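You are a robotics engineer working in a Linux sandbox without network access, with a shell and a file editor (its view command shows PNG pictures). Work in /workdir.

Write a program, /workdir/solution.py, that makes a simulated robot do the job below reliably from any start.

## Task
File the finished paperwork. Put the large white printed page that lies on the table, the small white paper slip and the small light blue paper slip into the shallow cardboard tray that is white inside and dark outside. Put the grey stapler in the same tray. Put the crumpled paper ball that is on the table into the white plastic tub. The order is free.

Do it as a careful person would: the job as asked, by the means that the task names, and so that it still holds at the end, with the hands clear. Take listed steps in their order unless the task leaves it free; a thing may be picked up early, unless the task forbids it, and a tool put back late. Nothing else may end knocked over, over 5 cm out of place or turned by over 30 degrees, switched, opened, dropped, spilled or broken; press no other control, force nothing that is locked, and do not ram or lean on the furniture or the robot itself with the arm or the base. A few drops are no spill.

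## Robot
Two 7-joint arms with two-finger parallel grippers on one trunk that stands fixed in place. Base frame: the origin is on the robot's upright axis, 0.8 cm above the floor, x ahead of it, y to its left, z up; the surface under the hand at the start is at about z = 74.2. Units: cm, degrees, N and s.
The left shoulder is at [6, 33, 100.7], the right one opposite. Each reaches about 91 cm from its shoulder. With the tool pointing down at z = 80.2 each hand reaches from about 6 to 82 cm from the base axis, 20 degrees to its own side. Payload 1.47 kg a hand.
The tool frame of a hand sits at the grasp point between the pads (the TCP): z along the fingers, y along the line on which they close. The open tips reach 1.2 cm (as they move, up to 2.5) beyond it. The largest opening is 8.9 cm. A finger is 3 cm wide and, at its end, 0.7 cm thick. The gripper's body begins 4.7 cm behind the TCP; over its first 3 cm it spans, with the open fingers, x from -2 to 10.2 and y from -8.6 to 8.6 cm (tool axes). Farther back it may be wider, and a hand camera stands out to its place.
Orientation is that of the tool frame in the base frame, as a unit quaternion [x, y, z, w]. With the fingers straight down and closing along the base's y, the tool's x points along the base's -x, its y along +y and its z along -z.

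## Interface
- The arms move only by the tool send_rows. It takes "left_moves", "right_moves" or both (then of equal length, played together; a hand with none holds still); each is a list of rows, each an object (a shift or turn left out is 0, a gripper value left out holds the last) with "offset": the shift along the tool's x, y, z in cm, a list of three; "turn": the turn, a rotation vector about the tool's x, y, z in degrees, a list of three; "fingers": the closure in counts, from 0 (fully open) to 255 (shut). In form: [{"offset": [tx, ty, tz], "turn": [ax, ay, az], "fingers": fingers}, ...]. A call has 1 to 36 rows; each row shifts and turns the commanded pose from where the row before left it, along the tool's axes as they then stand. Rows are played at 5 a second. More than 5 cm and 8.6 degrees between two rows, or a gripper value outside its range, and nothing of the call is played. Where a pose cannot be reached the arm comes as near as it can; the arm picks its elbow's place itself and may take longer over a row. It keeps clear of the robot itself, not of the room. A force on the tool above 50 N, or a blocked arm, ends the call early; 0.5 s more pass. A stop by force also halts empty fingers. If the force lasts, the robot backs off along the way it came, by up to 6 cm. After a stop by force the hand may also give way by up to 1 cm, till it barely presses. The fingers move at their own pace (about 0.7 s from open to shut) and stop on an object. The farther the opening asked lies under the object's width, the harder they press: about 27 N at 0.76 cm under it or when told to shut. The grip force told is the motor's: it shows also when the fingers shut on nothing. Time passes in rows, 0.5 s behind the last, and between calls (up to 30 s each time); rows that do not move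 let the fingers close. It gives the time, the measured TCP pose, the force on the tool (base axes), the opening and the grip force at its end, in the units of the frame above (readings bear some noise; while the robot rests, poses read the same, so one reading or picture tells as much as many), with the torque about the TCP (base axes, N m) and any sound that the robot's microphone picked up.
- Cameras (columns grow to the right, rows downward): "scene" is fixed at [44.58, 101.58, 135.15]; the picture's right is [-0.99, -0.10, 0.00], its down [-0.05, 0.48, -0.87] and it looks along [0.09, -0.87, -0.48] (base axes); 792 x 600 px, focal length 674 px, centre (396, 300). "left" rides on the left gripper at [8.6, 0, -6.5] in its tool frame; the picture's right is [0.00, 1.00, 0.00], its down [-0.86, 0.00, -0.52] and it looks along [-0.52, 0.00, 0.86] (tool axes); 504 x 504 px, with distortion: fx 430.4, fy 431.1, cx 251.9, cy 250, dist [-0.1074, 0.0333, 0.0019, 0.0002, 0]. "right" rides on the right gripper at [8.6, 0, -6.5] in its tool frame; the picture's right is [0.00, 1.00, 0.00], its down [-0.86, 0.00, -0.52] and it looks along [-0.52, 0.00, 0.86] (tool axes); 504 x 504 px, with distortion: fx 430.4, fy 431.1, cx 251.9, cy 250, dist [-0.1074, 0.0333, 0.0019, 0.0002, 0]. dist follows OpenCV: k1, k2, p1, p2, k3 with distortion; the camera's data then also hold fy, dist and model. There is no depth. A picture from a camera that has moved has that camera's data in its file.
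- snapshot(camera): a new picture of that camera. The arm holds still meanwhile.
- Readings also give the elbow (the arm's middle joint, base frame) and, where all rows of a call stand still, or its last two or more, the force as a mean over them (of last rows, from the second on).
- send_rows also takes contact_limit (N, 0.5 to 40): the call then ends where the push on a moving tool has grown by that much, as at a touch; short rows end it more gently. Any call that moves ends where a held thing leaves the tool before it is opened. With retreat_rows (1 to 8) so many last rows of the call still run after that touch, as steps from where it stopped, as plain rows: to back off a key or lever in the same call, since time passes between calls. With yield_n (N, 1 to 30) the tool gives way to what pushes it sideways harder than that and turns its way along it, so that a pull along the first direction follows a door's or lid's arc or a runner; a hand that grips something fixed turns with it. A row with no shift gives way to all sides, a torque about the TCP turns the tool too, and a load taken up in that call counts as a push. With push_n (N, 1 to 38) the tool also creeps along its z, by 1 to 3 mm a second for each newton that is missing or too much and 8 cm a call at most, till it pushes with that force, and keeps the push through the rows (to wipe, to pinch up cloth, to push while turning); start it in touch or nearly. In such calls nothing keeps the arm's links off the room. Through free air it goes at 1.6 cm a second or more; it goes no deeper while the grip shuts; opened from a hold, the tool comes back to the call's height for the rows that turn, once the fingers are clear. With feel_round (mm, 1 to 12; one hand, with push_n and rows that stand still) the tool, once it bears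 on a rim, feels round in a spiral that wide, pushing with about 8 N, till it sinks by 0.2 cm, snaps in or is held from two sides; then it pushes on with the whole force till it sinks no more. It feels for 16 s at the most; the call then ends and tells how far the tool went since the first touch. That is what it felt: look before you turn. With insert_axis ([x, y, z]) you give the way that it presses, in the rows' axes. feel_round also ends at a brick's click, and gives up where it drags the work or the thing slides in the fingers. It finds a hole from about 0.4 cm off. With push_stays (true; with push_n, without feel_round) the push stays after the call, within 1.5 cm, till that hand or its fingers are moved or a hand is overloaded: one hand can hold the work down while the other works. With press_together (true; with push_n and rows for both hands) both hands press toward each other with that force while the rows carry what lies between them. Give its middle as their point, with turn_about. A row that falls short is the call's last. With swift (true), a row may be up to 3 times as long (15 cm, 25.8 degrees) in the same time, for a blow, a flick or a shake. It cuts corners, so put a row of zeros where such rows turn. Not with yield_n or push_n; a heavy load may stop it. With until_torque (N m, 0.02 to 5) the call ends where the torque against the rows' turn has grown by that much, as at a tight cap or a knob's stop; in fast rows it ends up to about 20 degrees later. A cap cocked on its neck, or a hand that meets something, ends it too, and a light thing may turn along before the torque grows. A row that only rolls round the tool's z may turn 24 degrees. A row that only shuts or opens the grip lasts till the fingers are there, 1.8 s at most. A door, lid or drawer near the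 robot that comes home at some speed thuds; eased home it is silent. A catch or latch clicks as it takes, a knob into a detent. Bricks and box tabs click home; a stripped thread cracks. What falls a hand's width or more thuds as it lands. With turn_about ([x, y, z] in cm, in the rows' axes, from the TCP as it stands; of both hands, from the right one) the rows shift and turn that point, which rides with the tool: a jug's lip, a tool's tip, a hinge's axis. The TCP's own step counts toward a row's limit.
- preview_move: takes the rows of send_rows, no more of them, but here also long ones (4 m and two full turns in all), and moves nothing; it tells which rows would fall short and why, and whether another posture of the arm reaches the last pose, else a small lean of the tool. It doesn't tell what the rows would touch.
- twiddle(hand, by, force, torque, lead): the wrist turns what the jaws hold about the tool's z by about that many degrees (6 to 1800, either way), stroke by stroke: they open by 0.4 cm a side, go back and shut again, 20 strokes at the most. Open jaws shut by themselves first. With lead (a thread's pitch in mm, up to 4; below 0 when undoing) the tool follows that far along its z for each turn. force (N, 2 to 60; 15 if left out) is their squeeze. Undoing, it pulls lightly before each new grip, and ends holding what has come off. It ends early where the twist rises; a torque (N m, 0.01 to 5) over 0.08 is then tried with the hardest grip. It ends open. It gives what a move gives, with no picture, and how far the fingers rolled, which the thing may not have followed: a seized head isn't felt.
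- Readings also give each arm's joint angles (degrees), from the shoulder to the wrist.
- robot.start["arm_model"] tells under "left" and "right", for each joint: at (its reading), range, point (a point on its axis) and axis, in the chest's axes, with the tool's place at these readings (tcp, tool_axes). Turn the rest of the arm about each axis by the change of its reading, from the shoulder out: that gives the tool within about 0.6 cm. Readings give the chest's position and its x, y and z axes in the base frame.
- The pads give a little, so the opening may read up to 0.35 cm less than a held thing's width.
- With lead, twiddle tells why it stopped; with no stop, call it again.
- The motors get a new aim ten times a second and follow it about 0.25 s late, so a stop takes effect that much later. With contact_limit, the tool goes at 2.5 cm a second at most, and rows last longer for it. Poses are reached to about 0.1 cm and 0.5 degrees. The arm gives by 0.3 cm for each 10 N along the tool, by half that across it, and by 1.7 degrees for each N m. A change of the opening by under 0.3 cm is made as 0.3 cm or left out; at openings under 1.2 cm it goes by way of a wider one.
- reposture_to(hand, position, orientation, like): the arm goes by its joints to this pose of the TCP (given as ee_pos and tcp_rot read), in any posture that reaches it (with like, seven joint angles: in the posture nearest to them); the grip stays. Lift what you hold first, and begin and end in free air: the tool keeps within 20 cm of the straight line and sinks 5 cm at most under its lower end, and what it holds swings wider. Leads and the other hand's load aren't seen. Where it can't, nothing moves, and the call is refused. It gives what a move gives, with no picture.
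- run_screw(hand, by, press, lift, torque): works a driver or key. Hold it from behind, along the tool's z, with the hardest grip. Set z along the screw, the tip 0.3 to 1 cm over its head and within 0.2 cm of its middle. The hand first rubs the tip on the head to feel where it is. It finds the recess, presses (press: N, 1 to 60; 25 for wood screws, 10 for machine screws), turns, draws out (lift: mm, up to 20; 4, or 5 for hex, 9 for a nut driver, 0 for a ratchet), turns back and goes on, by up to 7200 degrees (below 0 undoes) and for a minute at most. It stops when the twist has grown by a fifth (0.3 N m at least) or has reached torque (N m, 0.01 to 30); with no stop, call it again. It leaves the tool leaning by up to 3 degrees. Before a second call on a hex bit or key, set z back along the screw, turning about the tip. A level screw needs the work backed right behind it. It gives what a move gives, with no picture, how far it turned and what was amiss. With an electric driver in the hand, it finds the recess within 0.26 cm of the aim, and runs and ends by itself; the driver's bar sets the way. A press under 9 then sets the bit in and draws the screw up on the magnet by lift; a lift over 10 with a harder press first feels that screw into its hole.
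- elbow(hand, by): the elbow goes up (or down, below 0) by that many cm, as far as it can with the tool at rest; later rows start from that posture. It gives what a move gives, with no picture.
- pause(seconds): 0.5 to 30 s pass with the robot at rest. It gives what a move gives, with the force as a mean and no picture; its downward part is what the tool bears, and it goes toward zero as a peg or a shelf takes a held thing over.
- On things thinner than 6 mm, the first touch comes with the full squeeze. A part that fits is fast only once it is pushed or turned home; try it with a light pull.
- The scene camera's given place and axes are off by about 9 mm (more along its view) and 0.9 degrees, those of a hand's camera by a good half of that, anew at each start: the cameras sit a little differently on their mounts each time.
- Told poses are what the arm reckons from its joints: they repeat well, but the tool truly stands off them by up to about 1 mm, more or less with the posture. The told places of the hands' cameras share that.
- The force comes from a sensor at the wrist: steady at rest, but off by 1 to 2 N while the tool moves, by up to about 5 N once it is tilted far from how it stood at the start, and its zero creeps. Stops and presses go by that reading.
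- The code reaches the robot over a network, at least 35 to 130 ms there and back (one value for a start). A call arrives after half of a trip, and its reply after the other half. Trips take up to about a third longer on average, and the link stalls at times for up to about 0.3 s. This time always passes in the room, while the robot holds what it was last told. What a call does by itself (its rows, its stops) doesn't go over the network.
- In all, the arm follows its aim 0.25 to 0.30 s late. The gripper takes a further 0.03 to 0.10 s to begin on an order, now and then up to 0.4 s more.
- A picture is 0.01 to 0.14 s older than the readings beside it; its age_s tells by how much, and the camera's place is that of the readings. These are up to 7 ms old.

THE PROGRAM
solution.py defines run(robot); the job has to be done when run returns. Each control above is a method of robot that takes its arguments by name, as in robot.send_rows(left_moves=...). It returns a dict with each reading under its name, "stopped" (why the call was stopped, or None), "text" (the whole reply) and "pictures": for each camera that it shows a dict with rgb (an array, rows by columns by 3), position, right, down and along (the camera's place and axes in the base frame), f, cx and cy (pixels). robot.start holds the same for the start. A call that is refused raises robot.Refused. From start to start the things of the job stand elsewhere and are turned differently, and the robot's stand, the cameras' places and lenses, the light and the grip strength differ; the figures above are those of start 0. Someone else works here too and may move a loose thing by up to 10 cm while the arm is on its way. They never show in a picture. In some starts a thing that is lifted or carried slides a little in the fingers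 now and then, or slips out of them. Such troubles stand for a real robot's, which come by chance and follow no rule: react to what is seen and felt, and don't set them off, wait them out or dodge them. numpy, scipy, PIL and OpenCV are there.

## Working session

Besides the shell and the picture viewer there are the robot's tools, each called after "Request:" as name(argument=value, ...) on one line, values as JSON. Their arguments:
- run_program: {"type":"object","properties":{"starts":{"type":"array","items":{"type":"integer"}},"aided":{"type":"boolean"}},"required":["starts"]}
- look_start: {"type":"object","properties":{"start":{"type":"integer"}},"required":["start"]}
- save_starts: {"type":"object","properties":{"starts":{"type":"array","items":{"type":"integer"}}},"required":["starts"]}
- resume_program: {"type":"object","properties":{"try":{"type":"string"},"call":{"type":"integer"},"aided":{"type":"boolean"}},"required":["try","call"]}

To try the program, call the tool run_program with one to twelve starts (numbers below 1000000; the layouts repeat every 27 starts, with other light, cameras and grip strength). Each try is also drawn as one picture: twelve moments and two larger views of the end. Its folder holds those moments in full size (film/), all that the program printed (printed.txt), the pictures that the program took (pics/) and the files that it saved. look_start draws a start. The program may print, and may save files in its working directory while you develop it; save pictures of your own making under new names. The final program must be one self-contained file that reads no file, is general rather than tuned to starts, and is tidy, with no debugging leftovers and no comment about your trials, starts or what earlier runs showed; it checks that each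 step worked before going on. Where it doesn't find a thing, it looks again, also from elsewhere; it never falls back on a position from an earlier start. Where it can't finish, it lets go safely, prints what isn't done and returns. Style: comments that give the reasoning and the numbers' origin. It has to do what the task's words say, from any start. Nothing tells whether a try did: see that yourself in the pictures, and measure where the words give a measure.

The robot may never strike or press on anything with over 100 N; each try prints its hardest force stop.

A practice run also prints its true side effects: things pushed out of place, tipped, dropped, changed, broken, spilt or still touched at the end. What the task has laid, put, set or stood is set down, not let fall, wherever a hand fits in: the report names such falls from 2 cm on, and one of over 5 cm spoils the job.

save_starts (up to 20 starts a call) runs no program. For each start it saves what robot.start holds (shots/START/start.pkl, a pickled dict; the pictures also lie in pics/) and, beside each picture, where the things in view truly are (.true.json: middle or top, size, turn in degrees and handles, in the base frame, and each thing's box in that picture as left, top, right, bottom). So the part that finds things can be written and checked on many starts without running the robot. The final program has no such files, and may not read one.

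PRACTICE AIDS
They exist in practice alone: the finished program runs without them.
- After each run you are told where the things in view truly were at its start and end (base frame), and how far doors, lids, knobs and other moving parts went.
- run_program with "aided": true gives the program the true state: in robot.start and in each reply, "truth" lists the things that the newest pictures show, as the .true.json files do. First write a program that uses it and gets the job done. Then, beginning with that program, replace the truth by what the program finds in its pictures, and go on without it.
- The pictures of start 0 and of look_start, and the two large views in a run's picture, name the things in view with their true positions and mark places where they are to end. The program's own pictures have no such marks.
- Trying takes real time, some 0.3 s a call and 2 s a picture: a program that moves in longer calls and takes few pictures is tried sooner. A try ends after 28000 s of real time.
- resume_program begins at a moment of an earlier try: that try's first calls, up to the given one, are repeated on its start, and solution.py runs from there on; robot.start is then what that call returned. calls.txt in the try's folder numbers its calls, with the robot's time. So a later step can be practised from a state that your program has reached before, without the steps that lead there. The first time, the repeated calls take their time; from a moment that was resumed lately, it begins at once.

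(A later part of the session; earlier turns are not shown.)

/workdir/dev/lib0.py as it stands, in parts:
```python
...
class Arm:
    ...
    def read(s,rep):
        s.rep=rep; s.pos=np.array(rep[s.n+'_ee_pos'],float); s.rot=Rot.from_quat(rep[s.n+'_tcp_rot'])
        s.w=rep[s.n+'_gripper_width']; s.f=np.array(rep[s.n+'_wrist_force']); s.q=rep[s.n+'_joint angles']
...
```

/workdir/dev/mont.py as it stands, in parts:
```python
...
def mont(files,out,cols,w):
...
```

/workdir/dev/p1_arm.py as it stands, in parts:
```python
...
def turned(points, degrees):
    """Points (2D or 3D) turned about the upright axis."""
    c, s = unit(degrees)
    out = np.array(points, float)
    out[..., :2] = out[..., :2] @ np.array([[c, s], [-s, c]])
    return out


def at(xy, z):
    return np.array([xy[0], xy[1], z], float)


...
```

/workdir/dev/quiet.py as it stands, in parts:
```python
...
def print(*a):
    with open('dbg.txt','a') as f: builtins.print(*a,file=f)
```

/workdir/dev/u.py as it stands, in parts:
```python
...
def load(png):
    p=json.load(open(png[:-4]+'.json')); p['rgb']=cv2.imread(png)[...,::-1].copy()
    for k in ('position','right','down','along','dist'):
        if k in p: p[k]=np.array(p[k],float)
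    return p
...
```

```bash
cd /workdir && ls . dev runs && cat dev/p1_arm.py && cat dev/u.py && cat dev/quiet.py
```

```text
.:
dev
pics
runs
shots
solution.py
start0

dev:
e1.py
e2.py
e3.py
e4.py
e5.py
e6.py
kin.py
lib0.py
m0.jpg
m1.jpg
m2.jpg
mont.py
o.jpg
p1_arm.py
quiet.py
sum.py
u.py

runs:
003_start0
004_start19
005_start23
006_start14
007_start22
008_start27
008_start30
008_start34
008_start47
009_start12
009_start13
009_start21
009_start23
009_start26
009_start35
009_start44
009_start5
009_start52
009_start64
009_start69
009_start7
import cv2
import numpy as np
from scipy import ndimage
from scipy.optimize import least_squares
from scipy.spatial.transform import Rotation as Rot

UP = np.array([0.0, 0.0, 1.0])
OPEN = 8.9


class Trouble(Exception):
    """A step did not work out; the caller looks again and may retry."""


# --------------------------------------------------------------------------- geometry

def unit(degrees):
    return np.array([np.cos(np.radians(degrees)), np.sin(np.radians(degrees))])


def bearing(v):
    return float(np.degrees(np.arctan2(v[1], v[0])))


def wrap(degrees, period=360):
    return (degrees + period / 2) % period - period / 2


def turned(points, degrees):
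    """Points (2D or 3D) turned about the upright axis."""
    c, s = unit(degrees)
    out = np.array(points, float)
    out[..., :2] = out[..., :2] @ np.array([[c, s], [-s, c]])
    return out


def at(xy, z):
    return np.array([xy[0], xy[1], z], float)


def attitude(heading, lean=(0, 0)):
    """Tool orientation: fingers down with the camera toward `heading`, then tipped so that
    the fingers point toward the horizontal vector `lean` by its length in degrees."""
    tip = Rot.from_rotvec([lean[1], -lean[0], 0], degrees=True)
    return tip * Rot.from_euler("xz", [180, heading], degrees=True)


def heading_and_lean(rot):
    """The inverse of attitude()."""
    z = rot.apply(UP)
    lean = unit(bearing(z)) * np.degrees(np.arccos(np.clip(-z[2], -1, 1)))
    tip = Rot.from_rotvec([lean[1], -lean[0], 0], degrees=True)
    return bearing((tip.inv() * rot).apply([1, 0, 0])), lean


def tip_reach(width):
    """How far the fingertips stand beyond the TCP; they swing out as the jaws close."""
    return float(np.interp(width, [0, 3, 4.5, 6, 7.5, OPEN], [2.5, 2.5, 2.35, 2.1, 1.7, 1.2]))


# --------------------------------------------------------------------------- arms

class Arm:
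    """One arm, driven by absolute poses. A waypoint is (position, orientation, opening);
    entries that are None or left out keep their last value."""

    def __init__(self, robot, side):
        self.robot, self.side = robot, side
        self.model = robot.start["arm_model"][side]
        self.chest = np.array(robot.start["chest position"])
        self.shoulder = self.chest + self.model["point"][0]
        self.note(robot.start)

    def note(self, reply):
        self.pos = np.array(reply[self.side + "_ee_pos"], float)
        self.rot = Rot.from_quat(reply[self.side + "_tcp_rot"])
        self.width = reply[self.side + "_gripper_width"]
        self.force = np.array(reply[self.side + "_wrist_force"])
        self.joints = np.array(reply[self.side + "_joint angles"])
        print('  ',self.side,reply['clock'],self.pos,np.round(np.hstack(heading_and_lean(self.rot))),self.width,self.force,self.joints.round(),np.round(reply[self.side+'_elbow']),reply['stopped'] or '',reply.get('sound',''))  #DBG
        return reply["stopped"]

    def rows(self, way, step, turn):
        pos, rot, rows = self.pos, self.rot, []
        for point in way:
            goal, goal_rot, width = (*point, None, None)[:3]
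            shift = np.zeros(3) if goal is None else goal - pos
            twist = np.zeros(3) if goal_rot is None else (rot.inv() * goal_rot).as_rotvec(degrees=True)
            n = max(1, int(np.ceil(max(np.linalg.norm(shift) / step, np.linalg.norm(twist) / turn))))
            for _ in range(n):
                rows.append({"offset": rot.inv().apply(shift / n).tolist(), "turn": (twist / n).tolist()})
                if width is not None:
                    rows[-1]["fingers"] = int(round(255 * (1 - np.clip(width / OPEN, 0, 1))))
                rot = rot * Rot.from_rotvec(twist / n, degrees=True)
            pos = pos + shift
        return rows, pos

    def send(self, *way, step=4.0, turn=8.0, **options):
        """Plays the waypoints. Returns why the call was stopped (or None) and the miss in cm."""
        rows, goal = self.rows(way, step, turn)
        for i in range(0, len(rows), 36):
            stopped = self.note(self.robot.send_rows(**{self.side + "_moves": rows[i:i + 36]}, **options))
            if stopped:
                break
        return stopped, self.pos - goal

    def move(self, *way, **options):
        """Like send(), for moves that have to arrive."""
        stopped, miss = self.send(*way, **options)
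        if stopped or np.linalg.norm(miss) > 1.0:
            raise Trouble(stopped or f"the {self.side} hand fell short by {np.linalg.norm(miss):.1f} cm")

    def arc(self, goal, rot, width=None, step=4.0, turn=7.5):
        """Waypoints round the shoulder: a straight line could run into the arm's own column.
        The camera's heading is counted from 'outward', as the last joint ends at 'inward'."""
        def polar(pos, rot):
            out = (pos - self.shoulder)[:2]
            heading, lean = heading_and_lean(rot)
            a = bearing(out)
            return np.array([a, np.linalg.norm(out), pos[2], wrap(heading - a), *turned(lean, -a)])

        def pose(v):
            pos = at(self.shoulder[:2] + v[1] * unit(v[0]), v[2])
            return pos, attitude(v[0] + v[3], turned(v[4:], v[0])), width

        first, last = polar(self.pos, self.rot), polar(goal, rot)
        fine = [pose(v) for v in np.linspace(first, last, 21)]
        pace = max(max(np.linalg.norm(b[0] - a[0]) / step, np.degrees((a[1].inv() * b[1]).magnitude()) / turn)
                   for a, b in zip(fine, fine[1:]))
        return [pose(v) for v in np.linspace(first, last, int(20.5 * pace) + 2)[1:]]

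    def forward(self, joints):
        m, rot, shift = self.model, np.eye(3), np.zeros(3)
        for axis, point, change in zip(m["axis"], m["point"], np.radians(joints - m["at"])):
            step = cv2.Rodrigues(np.array(axis) * change)[0]
            shift = shift + rot @ (point - step @ point)
            rot = rot @ step
        return self.chest + shift + rot @ m["tcp"], rot @ np.transpose(m["tool_axes"])

    def unfold(self, goal, rot):
        """Goes to a pose in free air with the elbow on top (third joint at zero), where it is
        far from all furniture."""
        def error(joints):
            pos, axes = self.forward(joints)
            return np.r_[pos - goal, 20 * (axes - rot.as_matrix()).ravel(), 0.02 * joints[2]]

        sign = self.model["axis"][0][2]
        out = bearing(goal - self.shoulder)
        guess = [sign * out, 0, 0, 110, 0, 60, -sign * wrap(heading_and_lean(rot)[0] - out)]
        like = least_squares(error, guess).x
        self.note(self.robot.reposture_to(hand=self.side, position=goal.tolist(),
                                          orientation=rot.as_quat().tolist(), like=like.tolist()))

    def lean_for(self, xy):
        """Upright, the hand reaches 71 cm from the shoulder's axis; each degree that the
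        fingers lean outward adds about 0.4 cm."""
        out = xy - self.shoulder[:2]
        return unit(bearing(out)) * np.clip(2.4 * (np.linalg.norm(out) - 66), 0, 42)

import json,pickle,numpy as np,cv2,glob,os
def proj(p,P):
    P=np.asarray(P,float)-np.asarray(p['position'])
    z=P@np.asarray(p['along']); z=np.where(z>1e-3,z,1e-3)
    x=P@np.asarray(p['right'])/z; y=P@np.asarray(p['down'])/z
    if 'dist' in p:
        k1,k2,p1,p2,k3=p['dist']; r=np.minimum(x*x+y*y,2); g=1+k1*r+k2*r*r+k3*r**3
        x,y=x*g+2*p1*x*y+p2*(r+2*x*x),y*g+p1*(r+2*y*y)+2*p2*x*y
    return np.stack([p['cx']+p['f']*x,p['cy']+p.get('fy',p['f'])*y],-1)
def ray(p,uv):
    uv=np.asarray(uv,float).reshape(-1,1,2)
    K=np.array([[p['f'],0,p['cx']],[0,p.get('fy',p['f']),p['cy']],[0,0,1]])
    n=cv2.undistortPoints(uv,K,np.asarray(p.get('dist',np.zeros(5)),float)).reshape(-1,2)
    return n[:,:1]*np.asarray(p['right'])+n[:,1:]*np.asarray(p['down'])+np.asarray(p['along'])
def back(p,uv,z):
    d=ray(p,uv);o=np.asarray(p['position']);return o+d*((z-o[2])/d[:,2:])
def ortho(p,z,x0=-20,x1=100,y0=-90,y1=70,s=6,grid=True):
    X,Y=np.meshgrid(np.arange(x1,x0,-1/s),np.arange(y1,y0,-1/s),indexing='ij')
    uv=proj(p,np.stack([X,Y,np.full_like(X,z)],-1)).astype(np.float32)
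    im=cv2.remap(np.ascontiguousarray(p['rgb'][...,::-1]),uv[...,0],uv[...,1],cv2.INTER_LINEAR)
    im=(255*(im/255.)**0.6).astype(np.uint8)
    if grid:
        for x in range(int(np.ceil(x0/10))*10,int(x1),10):
            for y in range(int(np.ceil(y0/10))*10,int(y1),10):
                q=(int((y1-y)*s),int((x1-x)*s)); cv2.circle(im,q,1,(0,0,255),-1)
                if x%20==0 and y%20==0: cv2.putText(im,f'{x},{y}',q,0,0.35,(0,255,255),1)
    return im
def load(png):
    p=json.load(open(png[:-4]+'.json')); p['rgb']=cv2.imread(png)[...,::-1].copy()
    for k in ('position','right','down','along','dist'):
        if k in p: p[k]=np.array(p[k],float)
    return p
def start(s): return pickle.load(open(f'/workdir/shots/{s}/start.pkl','rb'))
def truth(s):
    th={}
    for c in ('scene','left','right'):
        for t in json.load(open(f'/workdir/shots/{s}/pics/000_{c}.true.json'))['things']:
            th[t['name']+(' floor' if 'top' in t else '')]=t
    return th
def tri(obs):
    A=np.zeros((3,3));b=np.zeros(3)
    for p,uv in obs:
        d=ray(p,uv)[0];d/=np.linalg.norm(d);M=np.eye(3)-np.outer(d,d);A+=M;b+=M@p['position']
    X=np.linalg.solve(A,b); return X.round(1),[np.linalg.norm(proj(p,X)-uv).round(1) for p,uv in obs]
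import builtins
def print(*a):
    with open('dbg.txt','a') as f: builtins.print(*a,file=f)
```

```bash
cd /workdir && cat dev/e5.py && cat dev/e6.py && cat dev/mont.py
```

```text
def tr(rep,name,key='centre'):
    for t in rep.get('truth',[]):
        if t['name']==name and key in t: return t
def run(robot):
    L,R=Arm(robot,'left'),Arm(robot,'right')
    pg=tr(robot.start,'first printed page'); c=np.array(pg['own_corners']); n=c[0]-c[1]+c[3]-c[2]; n[2]=0; n/=np.linalg.norm(n); s=np.cross(UP,n)
    yaw=bearing(n); O=np.array(pg['centre'])-13.8*n
    T=tr(robot.start,'cardboard tray','top'); TC=np.array(T['top']); ty=wrap(T['yaw'],180); tn=at(unit(ty),0); ts=np.cross(UP,tn)
    def show(name,cams=('scene',)):
        for c in cams:
            rep=robot.snapshot(camera=c); t=tr(rep,name)
        if t: print('      ',name,t['centre'],t['own_corners'],t['top_z'],t['lies_open'])
    def lower(T,yaw,th,w):
        r=attitude(yaw-90,th*unit(yaw)); yu=r.apply([0,-1,0])
        return T-tip_reach(w)*r.apply(UP)+w/2*yu,r,w
    def drag(a,h,bs,w):
        R.send(*R.arc(a+UP*14,attitude(h),w),(a+UP*(tip_reach(w)+0.4),))
        R.send(*[(None,)]*4,push_n=4)
        p=R.pos.copy()
        R.send(*[(p+b-a,attitude(h)) for b,h in bs],step=1.5,turn=5,push_n=4)
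        R.send((R.pos+UP*1.5,),(R.pos+UP*10,))
    def scoop(E,ov,th,name,w=3):
        f=lambda a,h,w: lower(E+a*n+h*UP,yaw,th,w)
        R.send(*R.arc(*f(-ov-1,6,w)))
        R.send(f(-ov-1,-0.5,w),f(-.7,-0.5-(ov+.3)/np.tan(np.radians(th)),w),step=1)
        R.send(f(-.7,0.8,w),step=0.7)
        show(name,('right',))
        R.send(*[f(-.7,0.8,v) for v in (2.5,2,1.5,0,0,0)])
        show(name,('right',))
    L.unfold(np.array([40,40,115.]),attitude(10))
    R.unfold(np.array([45,-25,110.]),attitude(0))
    name='first printed page'; j=np.array(pg['centre']); E=O+s*(-57-O[1]); ov=3.7
    drag(j+6*n,yaw,[(O+(10.8-ov+6)*n,yaw),(E+(10.8-ov+6)*n,yaw)],8.9)
    show(name)
    scoop(E,ov,58,name)
    R.send(lower(E+4*n+10*UP,yaw,30,0),step=1.5,turn=4); show(name)
    R.send(lower(E+12*n+17*UP,yaw,5,0),lower(E+14*n+25*UP,yaw,0,0),step=1.5,turn=4); show(name)
    R.send(*R.arc(*lower(TC+2*tn+25*UP,ty,0,0),step=2.5,turn=5)); show(name)
    R.send(lower(TC+2*tn+18.8*UP,ty,0,0),step=1); show(name)
    for a,h,th in ((-1,17,5),(-4,13,10),(-5.5,8,20),(-6,3,32)):
        R.send(lower(TC+a*tn+h*UP,ty,th,0),step=1,turn=3); show(name)
    R.send(*[lower(TC-6*tn+3*UP,ty,32,w) for w in (1.5,2.5,2.5)]); show(name)
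    R.send(lower(TC-10*tn+7*UP,ty,32,2.5),step=.7); show(name)
    R.send(lower(TC-14*tn+14*UP,ty,32,2.5)); show(name)
    for name,dy in (('loose job slip',8),('loose order slip',-2)):
        j=np.array(tr(robot.start,name)['centre']); ov=3.3; c=np.array(tr(robot.start,name)['own_corners']); a=wrap(bearing(c[1]-c[0])-yaw+5,180)-5
        if a<-45: a+=180
        h=yaw-90+a
        drag(j,h,[(O+n*14+s*((j-O)@s),h),(O+n*14+s*15,yaw-90),(E+14*n,yaw-90),(E+(5.25-ov)*n,yaw-90)] if 0 else [(O+n*24+s*((j-O)@s),h),(O+n*12+s*15,yaw-90),(E+12*n,yaw-90),(E+(5.25-ov)*n,yaw-90)][name=='loose job slip':],2)
        show(name)
        scoop(E,ov,58,name)
        R.send(lower(E+6*n+9*UP,yaw,58,0),step=2)
        R.send(*R.arc(*lower(TC+dy*ts+10*UP,ty,38,0),step=3,turn=6)); show(name)
        R.send(lower(TC+dy*ts+1.8*UP,ty,35,0),step=1); show(name,('right','scene'))
        R.send(*[lower(TC+dy*ts+1.8*UP,ty,35,w) for w in (1.5,2.5,2.5)]); show(name)
        R.send(lower(TC+dy*ts-4*tn+3.5*UP,ty,35,2.5),step=.7); show(name)
        R.send(lower(TC+dy*ts-8*tn+14*UP,ty,35,2.5)); show(name)
import json
def run(robot):
    L,R=Arm(robot,'left'),Arm(robot,'right')
    T={}; log=[]
    def upd(rep):
        for t in rep.get('truth',[]): T[t['name']+(' floor' if 'top' in t else '')]=t
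    upd(robot.start)
    def vp(xy,d,h,tilt=31.2):
        r=attitude(h,tilt*unit(h)); return at(xy,75)-r.apply(np.array([8.6,0,-6.5])+d*np.array([-.517,0,.856])),r
    def look(a,tag,*v,unf=False):
        if unf: a.unfold(*vp(*v))
        else: print(tag,a.send(*a.arc(*vp(*v))))
        upd(robot.snapshot(camera=a.side)); log.append((tag,dict(T)))
    def close(a,name,d):
        xy=np.array(T[name]['centre'][:2]); look(a,name,xy,d,bearing(xy-a.shoulder[:2]))
    look(L,'G',(42,35),54,60,unf=True)
    look(R,'C',(45,-10),52,100,unf=True)
    look(R,'D',(35,-25),38,10,0)
    look(R,'B',(62,-22),55,10)
    look(R,'A',(42,-55),52,-90)
    look(L,'H',(45,15),40,-20,5)
    look(L,'E',(48,5),50,-90)
    look(L,'F',(62,18),50,-15)
    close(L,'paper ball',28)
    close(L,'loose order slip',28)
    close(R,'stapler',30)
    look(R,'station',(30,-57),42,-45)
    json.dump(log,open('log.json','w'))
import sys,cv2,numpy as np
def mont(files,out,cols,w):
    ims=[]
    for f in files:
        im=cv2.imread(f) if isinstance(f,str) else f
        im=cv2.resize(im,(w,int(im.shape[0]*w/im.shape[1])),interpolation=cv2.INTER_AREA)
        if isinstance(f,str): cv2.putText(im,f[-34:],(3,12),0,0.4,(0,255,255),1)
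        ims.append(im)
    h=max(i.shape[0] for i in ims)
    ims=[np.pad(i,((0,h-i.shape[0]),(0,0),(0,0))) for i in ims]
    while len(ims)%cols: ims.append(np.zeros_like(ims[0]))
    cv2.imwrite(out,np.vstack([np.hstack(ims[i:i+cols]) for i in range(0,len(ims),cols)]))
if __name__=='__main__': mont(sys.argv[4:],sys.argv[1],int(sys.argv[2]),int(sys.argv[3]))
```

View /workdir/start0/pics/000_scene.png

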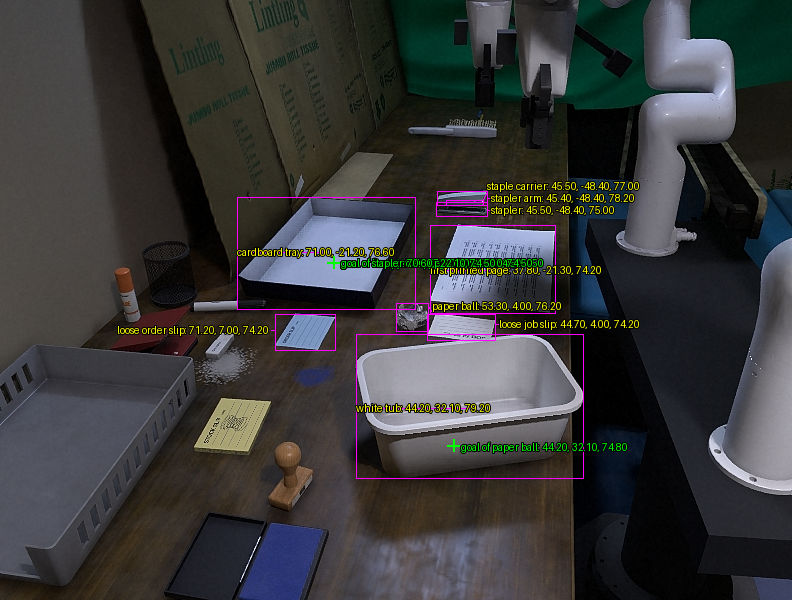

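```bash
cd /workdir && ls runs/009_start5/pics | head -40; python3 dev/mont.py dev/m0.jpg 4 420 $(ls runs/009_start5/pics/*.png | tail -12); python3 - <<'E'
import json
log=json.load(open('/workdir/runs/009_start5/log.json'))
for k,v in log[-1][1].items(): print(k,v)
E
```

```text
000_left.json
000_left.png
000_right.json
000_right.png
000_scene.json
000_scene.png
003_left.json
003_left.png
005_right.json
005_right.png
008_right.json
008_right.png
010_right.json
010_right.png
013_right.json
013_right.png
015_left.json
015_left.png
018_left.json
018_left.png
020_left.json
020_left.png
023_left.json
023_left.png
025_left.json
025_left.png
027_right.json
027_right.png
030_right.json
030_right.png
first printed page {'name': 'first printed page', 'centre': [37.7, -36.7, 74.6], 'corners': [[24.7, -52.9, 74.9], [46.1, -55.8, 74.7], [50.8, -20.5, 74.6], [29.4, -17.7, 74.6]], 'top_z': 74.9, 'own_corners': [[50.8, -20.5, 74.6], [29.4, -17.7, 74.6], [24.7, -52.9, 74.9], [46.1, -55.8, 74.7]], 'lies_open': 1.0}
cardboard tray floor {'name': 'cardboard tray', 'top': [70.6, -37.7, 74.8], 'size': [23.6, 38.0], 'yaw': 173.0}
loose job slip {'name': 'loose job slip', 'centre': [44.8, -11.4, 74.6], 'corners': [[49.5, -15.9, 74.6], [50.6, -8.6, 74.6], [40.2, -6.9, 74.6], [39.1, -14.3, 74.6]], 'top_z': 74.7, 'own_corners': [[39.1, -14.3, 74.6], [49.5, -15.9, 74.6], [50.6, -8.6, 74.6], [40.2, -6.9, 74.6]], 'lies_open': 1.0}
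loose order slip {'name': 'loose order slip', 'centre': [71.4, -8.6, 74.6], 'corners': [[67.2, -13.4, 74.6], [74.5, -14.2, 74.6], [75.6, -3.7, 74.6], [68.2, -3.0, 74.6]], 'top_z': 74.7, 'own_corners': [[68.2, -3.0, 74.6], [67.2, -13.4, 74.6], [74.5, -14.2, 74.6], [75.6, -3.7, 74.6]], 'lies_open': 1.0}
stapler {'name': 'stapler', 'centre': [45.3, -63.9, 75.3], 'size': [3.3, 12.0, 1.6], 'yaw': -97.0, 'tilt': 0, 'foot_top_z': [74.5, 76.1]}
paper ball {'name': 'paper ball', 'centre': [71.2, 3.7, 76.6], 'size': [5.5, 5.0, 4.6], 'yaw': -119.0, 'tilt': 15, 'foot_top_z': [73.4, 79.7]}
white tub {'name': 'white tub', 'centre': [42.4, 17.7, 79.5], 'size': [27.0, 17.0, 10.0], 'yaw': -146.0, 'tilt': 0, 'foot_top_z': [74.5, 84.5]}
rubber stamp {'name': 'rubber stamp', 'centre': [65.3, 28.4, 78.4], 'size': [6.2, 3.2, 7.8], 'yaw': -107.0, 'tilt': 0, 'foot_top_z': [74.5, 82.3], 'handles': [[65.3, 28.4, 80.6]]}
cardboard tray {'name': 'cardboard tray', 'centre': [71.0, -36.9, 77.0], 'size': [26.2, 41.9, 4.6], 'yaw': 173.0, 'tilt': 0, 'foot_top_z': [74.5, 79.5]}
stapler arm {'name': 'stapler arm', 'centre': [45.2, -63.8, 78.5], 'handles': [[41.4, -63.4, 79.6]], 'moves': 'turns', 'axis': [-0.12, -0.99, 0.0], 'pivot': [50.4, -64.5, 76.7], 'now': -0.0, 'shut_open': [0.0, 5.0]}
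staple carrier {'name': 'staple carrier', 'centre': [45.3, -63.9, 77.3], 'moves': 'turns', 'axis': [-0.12, -0.99, 0.0], 'pivot': [50.4, -64.5, 76.7], 'now': -0.0, 'shut_open': [0.0, 10.0]}
slip pad {'name': 'slip pad', 'centre': [76.0, 17.0, 74.9], 'size': [10.5, 7.4, 0.8], 'yaw': -92.0, 'tilt': 0, 'foot_top_z': [74.5, 75.3]}
ink pad {'name': 'ink pad', 'centre': [63.6, 39.6, 75.2], 'size': [11.0, 7.2, 1.4], 'yaw': -95.0, 'tilt': 0, 'foot_top_z': [74.5, 75.9]}
ink pad lid {'name': 'ink pad lid', 'centre': [71.0, 39.0, 75.0], 'handles': [[74.6, 38.7, 75.4]], 'moves': 'turns', 'axis': [0.09, 1.0, 0.0], 'pivot': [67.3, 39.3, 75.5], 'now': 178.0, 'shut_open': [0.0, 178.0]}
eraser {'name': 'eraser', 'centre': [84.2, -2.1, 75.1], 'size': [6.2, 2.2, 1.2], 'yaw': -97.0, 'tilt': 0, 'foot_top_z': [74.5, 75.7]}
punch lever {'name': 'punch lever', 'centre': [93.7, 0.7, 80.1], 'handles': [[90.8, 1.0, 81.0]], 'moves': 'turns', 'axis': [-0.09, -1.0, 0.0], 'pivot': [97.4, 0.4, 78.0], 'now': -0.0, 'shut_open': [0.0, 17.0]}
hole punch {'name': 'hole punch', 'centre': [93.9, 0.7, 76.5], 'size': [11.4, 9.8, 4.0], 'yaw': -95.0, 'tilt': 0, 'foot_top_z': [74.5, 78.5]}
marker pen {'name': 'marker pen', 'centre': [86.8, -14.5, 75.4], 'size': [13.5, 2.0, 1.8], 'yaw': -172.0, 'tilt': 0, 'foot_top_z': [74.5, 76.3]}
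letter tray {'name': 'letter tray', 'centre': [97.2, 26.1, 77.8], 'size': [25.5, 34.5, 6.5], 'yaw': 176.0, 'tilt': 0, 'foot_top_z': [74.5, 81.0]}
pen pot {'name': 'pen pot', 'centre': [98.4, -18.4, 79.4], 'size': [8.0, 8.0, 9.8], 'yaw': 173.0, 'tilt': 0, 'foot_top_z': [74.5, 84.3]}
glue stick {'name': 'glue stick', 'centre': [102.9, -10.4, 79.4], 'size': [2.5, 2.4, 9.7], 'yaw': 173.0, 'tilt': 0, 'foot_top_z': [74.5, 84.2]}
```

View /workdir/dev/m0.jpg

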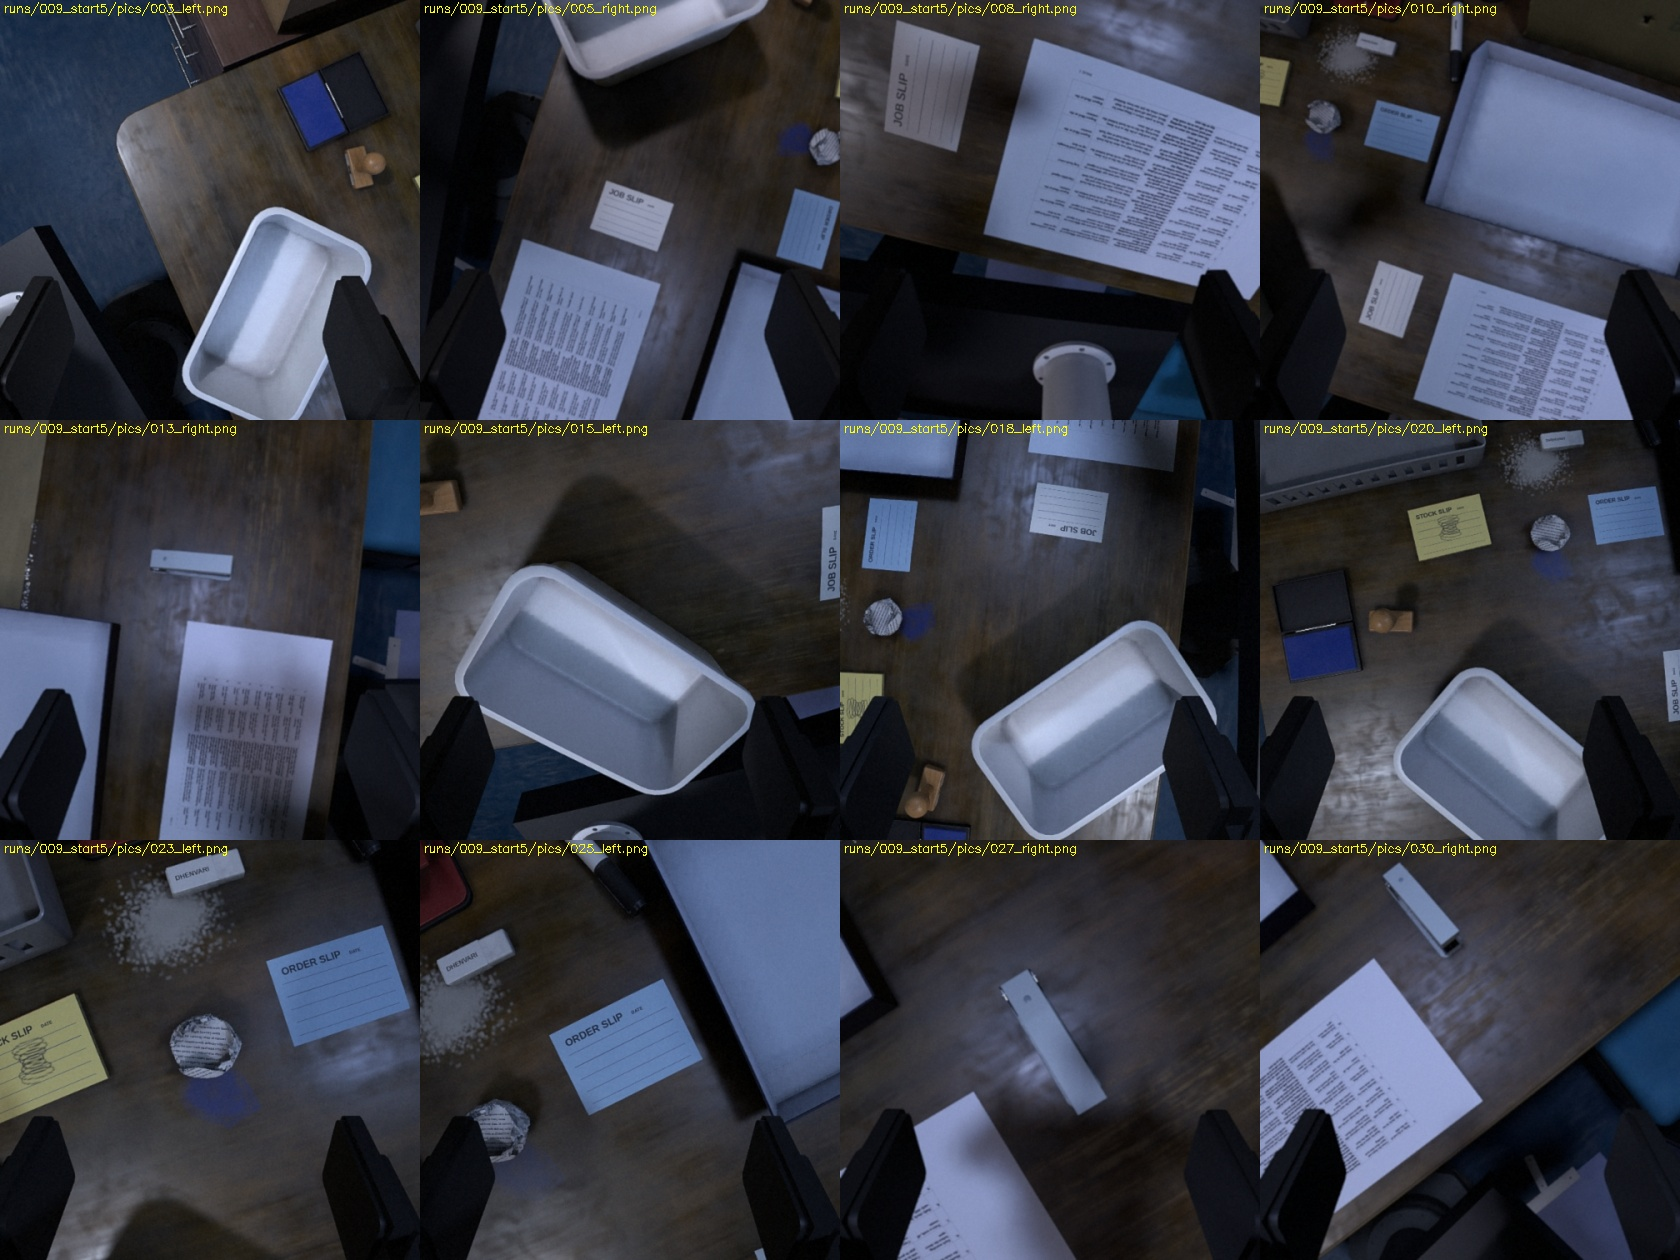

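```bash
cd /workdir && cat > dev/p2_view.py <<'E'

# --------------------------------------------------------------------------- pictures

class View:
    """A picture of a hand camera. `mount` is that camera's correction (shift in cm and turn in
    degrees, in its own axes); all its pictures share the array, so one calibration serves all."""

    def __init__(self, picture, mount):
        self.picture, self.mount = picture, mount
        self.rgb = np.asarray(picture["rgb"], np.float32)
        # In the logarithm, an edge is as strong in shadow as in light.
        self.light = np.log(self.rgb.mean(2) + 10)
        self.lens = np.array([[picture["f"], 0, picture["cx"]], [0, picture["fy"], picture["cy"]], [0, 0, 1]])
        self.dist = np.array(picture["dist"], float)
        self.clear = np.zeros(self.light.shape, np.float32)
        # The outline leaves out the lower corners, which the open fingers hide.
        free = [(2, 2), (501, 2), (501, 325), (400, 315), (375, 345), (385, 501), (119, 501), (129, 345),
                (104, 315), (2, 325)]
        cv2.fillPoly(self.clear, [np.array(free)], 1)

    def pose(self):
        axes = np.column_stack([self.picture[k] for k in ("right", "down", "along")])
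        return (self.picture["position"] + axes @ self.mount[:3],
                axes @ cv2.Rodrigues(np.radians(self.mount[3:]))[0])

    def project(self, points):
        origin, axes = self.pose()
        p = (points - origin) @ axes
        x, y = (p[..., i] / np.maximum(p[..., 2], 0.01) for i in (0, 1))
        k1, k2, p1, p2, k3 = self.dist
        r = np.minimum(x * x + y * y, 1.5)
        gain = 1 + r * (k1 + r * (k2 + r * k3)) + 2 * np.clip(p1 * y + p2 * x, -0.1, 0.1)
        return np.stack([x * gain + p2 * r, y * gain + p1 * r], -1) @ self.lens[:2, :2] + self.lens[:2, 2]

    def ground(self, pixels, z):
        """Where the rays of these pixels meet the level z."""
        origin, axes = self.pose()
        flat = cv2.undistortPoints(pixels.reshape(-1, 1, 2), self.lens, self.dist)[:, 0]
        rays = flat @ axes[:, :2].T + axes[:, 2]
        return (origin + rays * (z - origin[2]) / rays[:, 2:])[:, :2]

    def sample(self, points, *layers):
        """The layers' values at a 2D array of points."""
        pixels = np.clip(self.project(points), -9, 999).astype(np.float32)
        return [cv2.remap(layer, pixels, None, cv2.INTER_LINEAR, borderMode=cv2.BORDER_REPLICATE)
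                for layer in layers]


def level_grid(low, high, z, cell):
    x, y = np.meshgrid(np.arange(low[0], high[0], cell), np.arange(low[1], high[1], cell), indexing="ij")
    return np.stack([x, y, np.full_like(x, z)], -1)


# The part of the table that the hands can reach.
DESK = np.array([[15.0, -95.0], [98.0, 62.0]])


def calibrate(views, mounts, z):
    """Corrects the mounts so that print and wood grain lie at the same place in all pictures.
    Returns the table's height, of which z is a guess."""
    cell, half, play = 0.14, 14, 20
    grid = level_grid(*DESK, z, cell)
    maps = []
    for view in views:
        light, clear = view.sample(grid, view.light, view.clear)
        grain = cv2.GaussianBlur(light, (0, 0), 1.0) - cv2.GaussianBlur(light, (0, 0), 4.0)
        maps.append((view, grain, cv2.erode(np.uint8(clear), np.ones((2 * half + 9,) * 2), borderValue=0)))
    pairs = []
    for (a, grain_a, clear_a), (b, grain_b, clear_b) in combinations(maps, 2):
        corners = cv2.goodFeaturesToTrack(grain_a, 60, 0.002, 22, mask=clear_a & clear_b, blockSize=9)
        padded, found = np.pad(grain_b, half + play), []
        for j, i in [] if corners is None else corners[:, 0].astype(int):
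            size = 2 * (half + play) + 1
            fit = cv2.matchTemplate(padded[i:i + size, j:j + size],
                                    grain_a[i - half:i + half + 1, j - half:j + half + 1], cv2.TM_CCOEFF_NORMED)
            u, v = np.unravel_index(fit.argmax(), fit.shape)
            near = np.argwhere(fit > fit.max() - 0.08)
            if fit.max() > 0.7 and np.abs(near - (u, v)).max() < 5 and 0 < min(u, v) and max(u, v) < 2 * play:
                peak = (u + summit(fit[u - 1:u + 2, v]), v + summit(fit[u, v - 1:v + 2]))
                found.append((grid[i, j], grid[i, j] + at(np.subtract(peak, play) * cell, 0)))
        if len(found) > 3:
            found = np.array(found)
            pairs.append((a, a.project(found[:, 0]), b, b.project(found[:, 1])))

    def error(v, tolerance):
        for k, mount in enumerate(mounts):
            mount[:] = v[6 * k:6 * k + 6]
        gaps = np.vstack([a.ground(pa, v[-1]) - b.ground(pb, v[-1]) for a, pa, b, pb in pairs] + [np.zeros(2)])
        # Saturated, so that matches on things above the table don't count. The mounts are
        # known to about 0.5 cm and 0.5 degrees.
        gaps /= np.hypot(tolerance, np.linalg.norm(gaps, axis=1, keepdims=True))
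        return np.r_[gaps.ravel(), v[:-1] / 0.5, (v[-1] - z) / 2]

    v = np.r_[np.concatenate(mounts), z]
    for tolerance in (1.0, 0.4, 0.15, 0.08):
        v = least_squares(error, v, args=(tolerance,), max_nfev=15).x
    error(v, 1.0)
    calibrate.dbg = (len(pairs), np.linalg.norm(np.vstack([a.ground(pa, v[-1]) - b.ground(pb, v[-1]) for a, pa, b, pb in pairs]),axis=1))  #DBG
    return v[-1]


def summit(three):
    """The peak of a parabola through three values, counted from the middle one."""
    a, b, c = three
    return 0.5 * (a - c) / np.minimum(a - 2 * b + c, -1e-6)
E
sed -i '1i from itertools import combinations\n' dev/p1_arm.py
cat > dev/t_cal.py <<'E'
import sys,glob,json,time,pickle
sys.path.insert(0,'/workdir/dev')
import u
exec(open('/workdir/dev/p1_arm.py').read()+open('/workdir/dev/p2_view.py').read())
np.set_printoptions(precision=2,suppress=True,linewidth=200)
out={}
for d in sorted(glob.glob('/workdir/runs/00[89]_*')):
    f=sorted(glob.glob(d+'/pics/*.png')); log=json.load(open(d+'/log.json'))
    m={'left':np.zeros(6),'right':np.zeros(6)}
    vs=[View(u.load(x),m[x.split('_')[-1][:-4]]) for x in f[:2]+f[3:11]]
    t=time.time(); z=calibrate(vs,list(m.values()),75.0)
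    zt=log[-1][1]['white tub']['foot_top_z'][0]
    n,g=calibrate.dbg
    print(d[-8:],round(z-zt,2),n,len(g),(g<0.1).sum(),np.median(g).round(3),m['left'],m['right'],round(time.time()-t,1))
    out[d]=(m,z)
pickle.dump(out,open('/workdir/dev/cal.pkl','wb'))
E
python3 dev/t_cal.py
```

```text
_start27 -0.09 28 512 391 0.056 [ 0.31  0.25 -0.88  0.06 -0.24 -0.41] [ 0.24 -0.02  0.5  -0.77  0.55 -0.06] 1.3
_start30 0.1 31 463 371 0.039 [ 0.1   0.33 -0.16 -0.26  0.29  0.39] [-0.07  0.54 -0.18 -0.09 -0.32  0.2 ] 1.3
_start34 -0.05 31 541 374 0.069 [-0.32 -0.51 -0.66  0.05 -0.   -0.48] [ 0.48 -0.48 -0.52 -0.44  0.42  0.04] 1.4
_start47 -0.05 28 475 371 0.041 [-0.03 -0.21 -0.23  0.08 -0.31  0.53] [ 0.3  -0.55 -1.42 -0.35  0.11  0.33] 1.2
_start12 -0.03 32 526 418 0.044 [ 0.22  0.19  0.05 -0.26 -0.    0.46] [-0.12 -0.   -0.27  0.    0.12  0.2 ] 1.4
_start13 0.08 27 477 287 0.076 [-0.18  0.55 -0.89 -0.5   0.7   0.13] [ 0.45 -0.4   0.6  -0.3   0.18 -0.06] 1.3
_start21 -0.03 32 515 429 0.035 [-0.34  0.24  0.26  0.04  0.13 -0.02] [ 0.25 -0.07  1.33 -0.01 -0.11 -0.37] 1.2
_start23 -0.1 30 479 279 0.079 [-0.11 -0.08  0.24 -0.07  0.47 -0.31] [ 0.06  0.26  0.22 -0.3  -0.62  0.15] 1.4
_start26 -0.0 29 378 287 0.05 [ 0.6   0.34  0.72 -0.35  0.25 -0.41] [ 0.39  0.05  0.01 -0.14 -0.25 -0.19] 1.1
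_start35 -0.02 28 518 447 0.031 [-0.09 -0.84 -0.93 -0.18  0.27 -0.31] [ 0.15  0.12  0.17  0.06 -0.21 -0.21] 1.1
_start44 0.02 29 420 343 0.034 [ 0.04 -0.29  1.17  0.04 -0.12 -0.5 ] [ 0.64  0.77  0.87  0.39 -0.05  0.44] 1.2
9_start5 -0.03 28 509 208 0.129 [ 0.5   0.05 -0.99 -0.56 -0.19  0.06] [ 0.34  0.28 -0.5  -0.17 -0.73 -0.22] 1.4
_start52 0.06 31 486 341 0.052 [ 0.13  1.04 -0.62 -0.27 -0.45 -0.2 ] [ 0.2   0.04 -0.22  0.28  0.04 -0.23] 1.3
_start64 0.03 30 417 342 0.038 [-0.23  0.32  0.02  0.37  0.07  0.03] [-0.45 -0.23 -0.59 -0.83  0.14 -0.41] 1.2
_start69 -0.08 33 581 385 0.061 [-0.2  -0.08 -0.1   0.12  0.03 -0.4 ] [ 0.56 -0.12  0.3   0.11  0.49 -0.02] 1.3
9_start7 0.14 29 410 314 0.036 [ 0.02  0.3  -0.12 -0.2   0.08 -0.2 ] [ 0.41 -0.14  0.6  -0.04 -0.19 -0.08] 1.1
```

```bash
cd /workdir && cat > dev/data.py <<'E'
import sys,glob,json,time,pickle
sys.path.insert(0,'/workdir/dev')
import u
from mont import mont
import os
for _p in ('p1_arm','p2_view','p3_find'):
    if os.path.exists(f'/workdir/dev/{_p}.py'): exec(open(f'/workdir/dev/{_p}.py').read())
np.set_printoptions(precision=2,suppress=True,linewidth=200)
CAL=pickle.load(open('/workdir/dev/cal.pkl','rb'))
def survey(d):
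    f=sorted(glob.glob(d+'/pics/*.png')); log=json.load(open(d+'/log.json')); m,z=CAL[d]
    return {l[0]:(View(u.load(x),m[x.split('_')[-1][:-4]]),l[1]) for x,l in zip(f[3:],log)},z
def local(view,c,yaw,z,hx,hy,s):
    g=turned(level_grid((-hx,-hy),(hx,hy),0,1/s),yaw)+at(c,z)
    im=view.sample(g,view.rgb)[0][...,::-1]; im=(255*(im/255)**.6).astype(np.uint8).copy()
    for x in range(-int(hx),int(hx)+1):
        for y in range(-int(hy),int(hy)+1):
            if x%5==0 and y%5==0: cv2.circle(im,(int((y+hy)*s),int((x+hx)*s)),2,(0,0,255),-1)
            elif s>20: cv2.circle(im,(int((y+hy)*s),int((x+hx)*s)),1,(0,255,255),-1)
    return im
E
cat > /tmp/a.py <<'E'
exec(open('/workdir/dev/data.py').read())
ims=[]
for d in list(CAL)[:3]:
    S,z=survey(d)
    v,T=S['B']; t=T['cardboard tray floor']; ims.append(local(v,t['top'],t['yaw'],z+4.6,17,25,11))
    v,T=S['G']; t=T['white tub']; ims.append(local(v,t['centre'],t['yaw']+90,z+10,11,16,17))
    v,T=S['stapler']; t=T['stapler']; ims.append(local(v,t['centre'],t['yaw'],z+4.5,5.5,8,34))
mont(ims,'/workdir/dev/m0.jpg',3,550)
E
python3 /tmp/a.py
```

```text
(no output)
```

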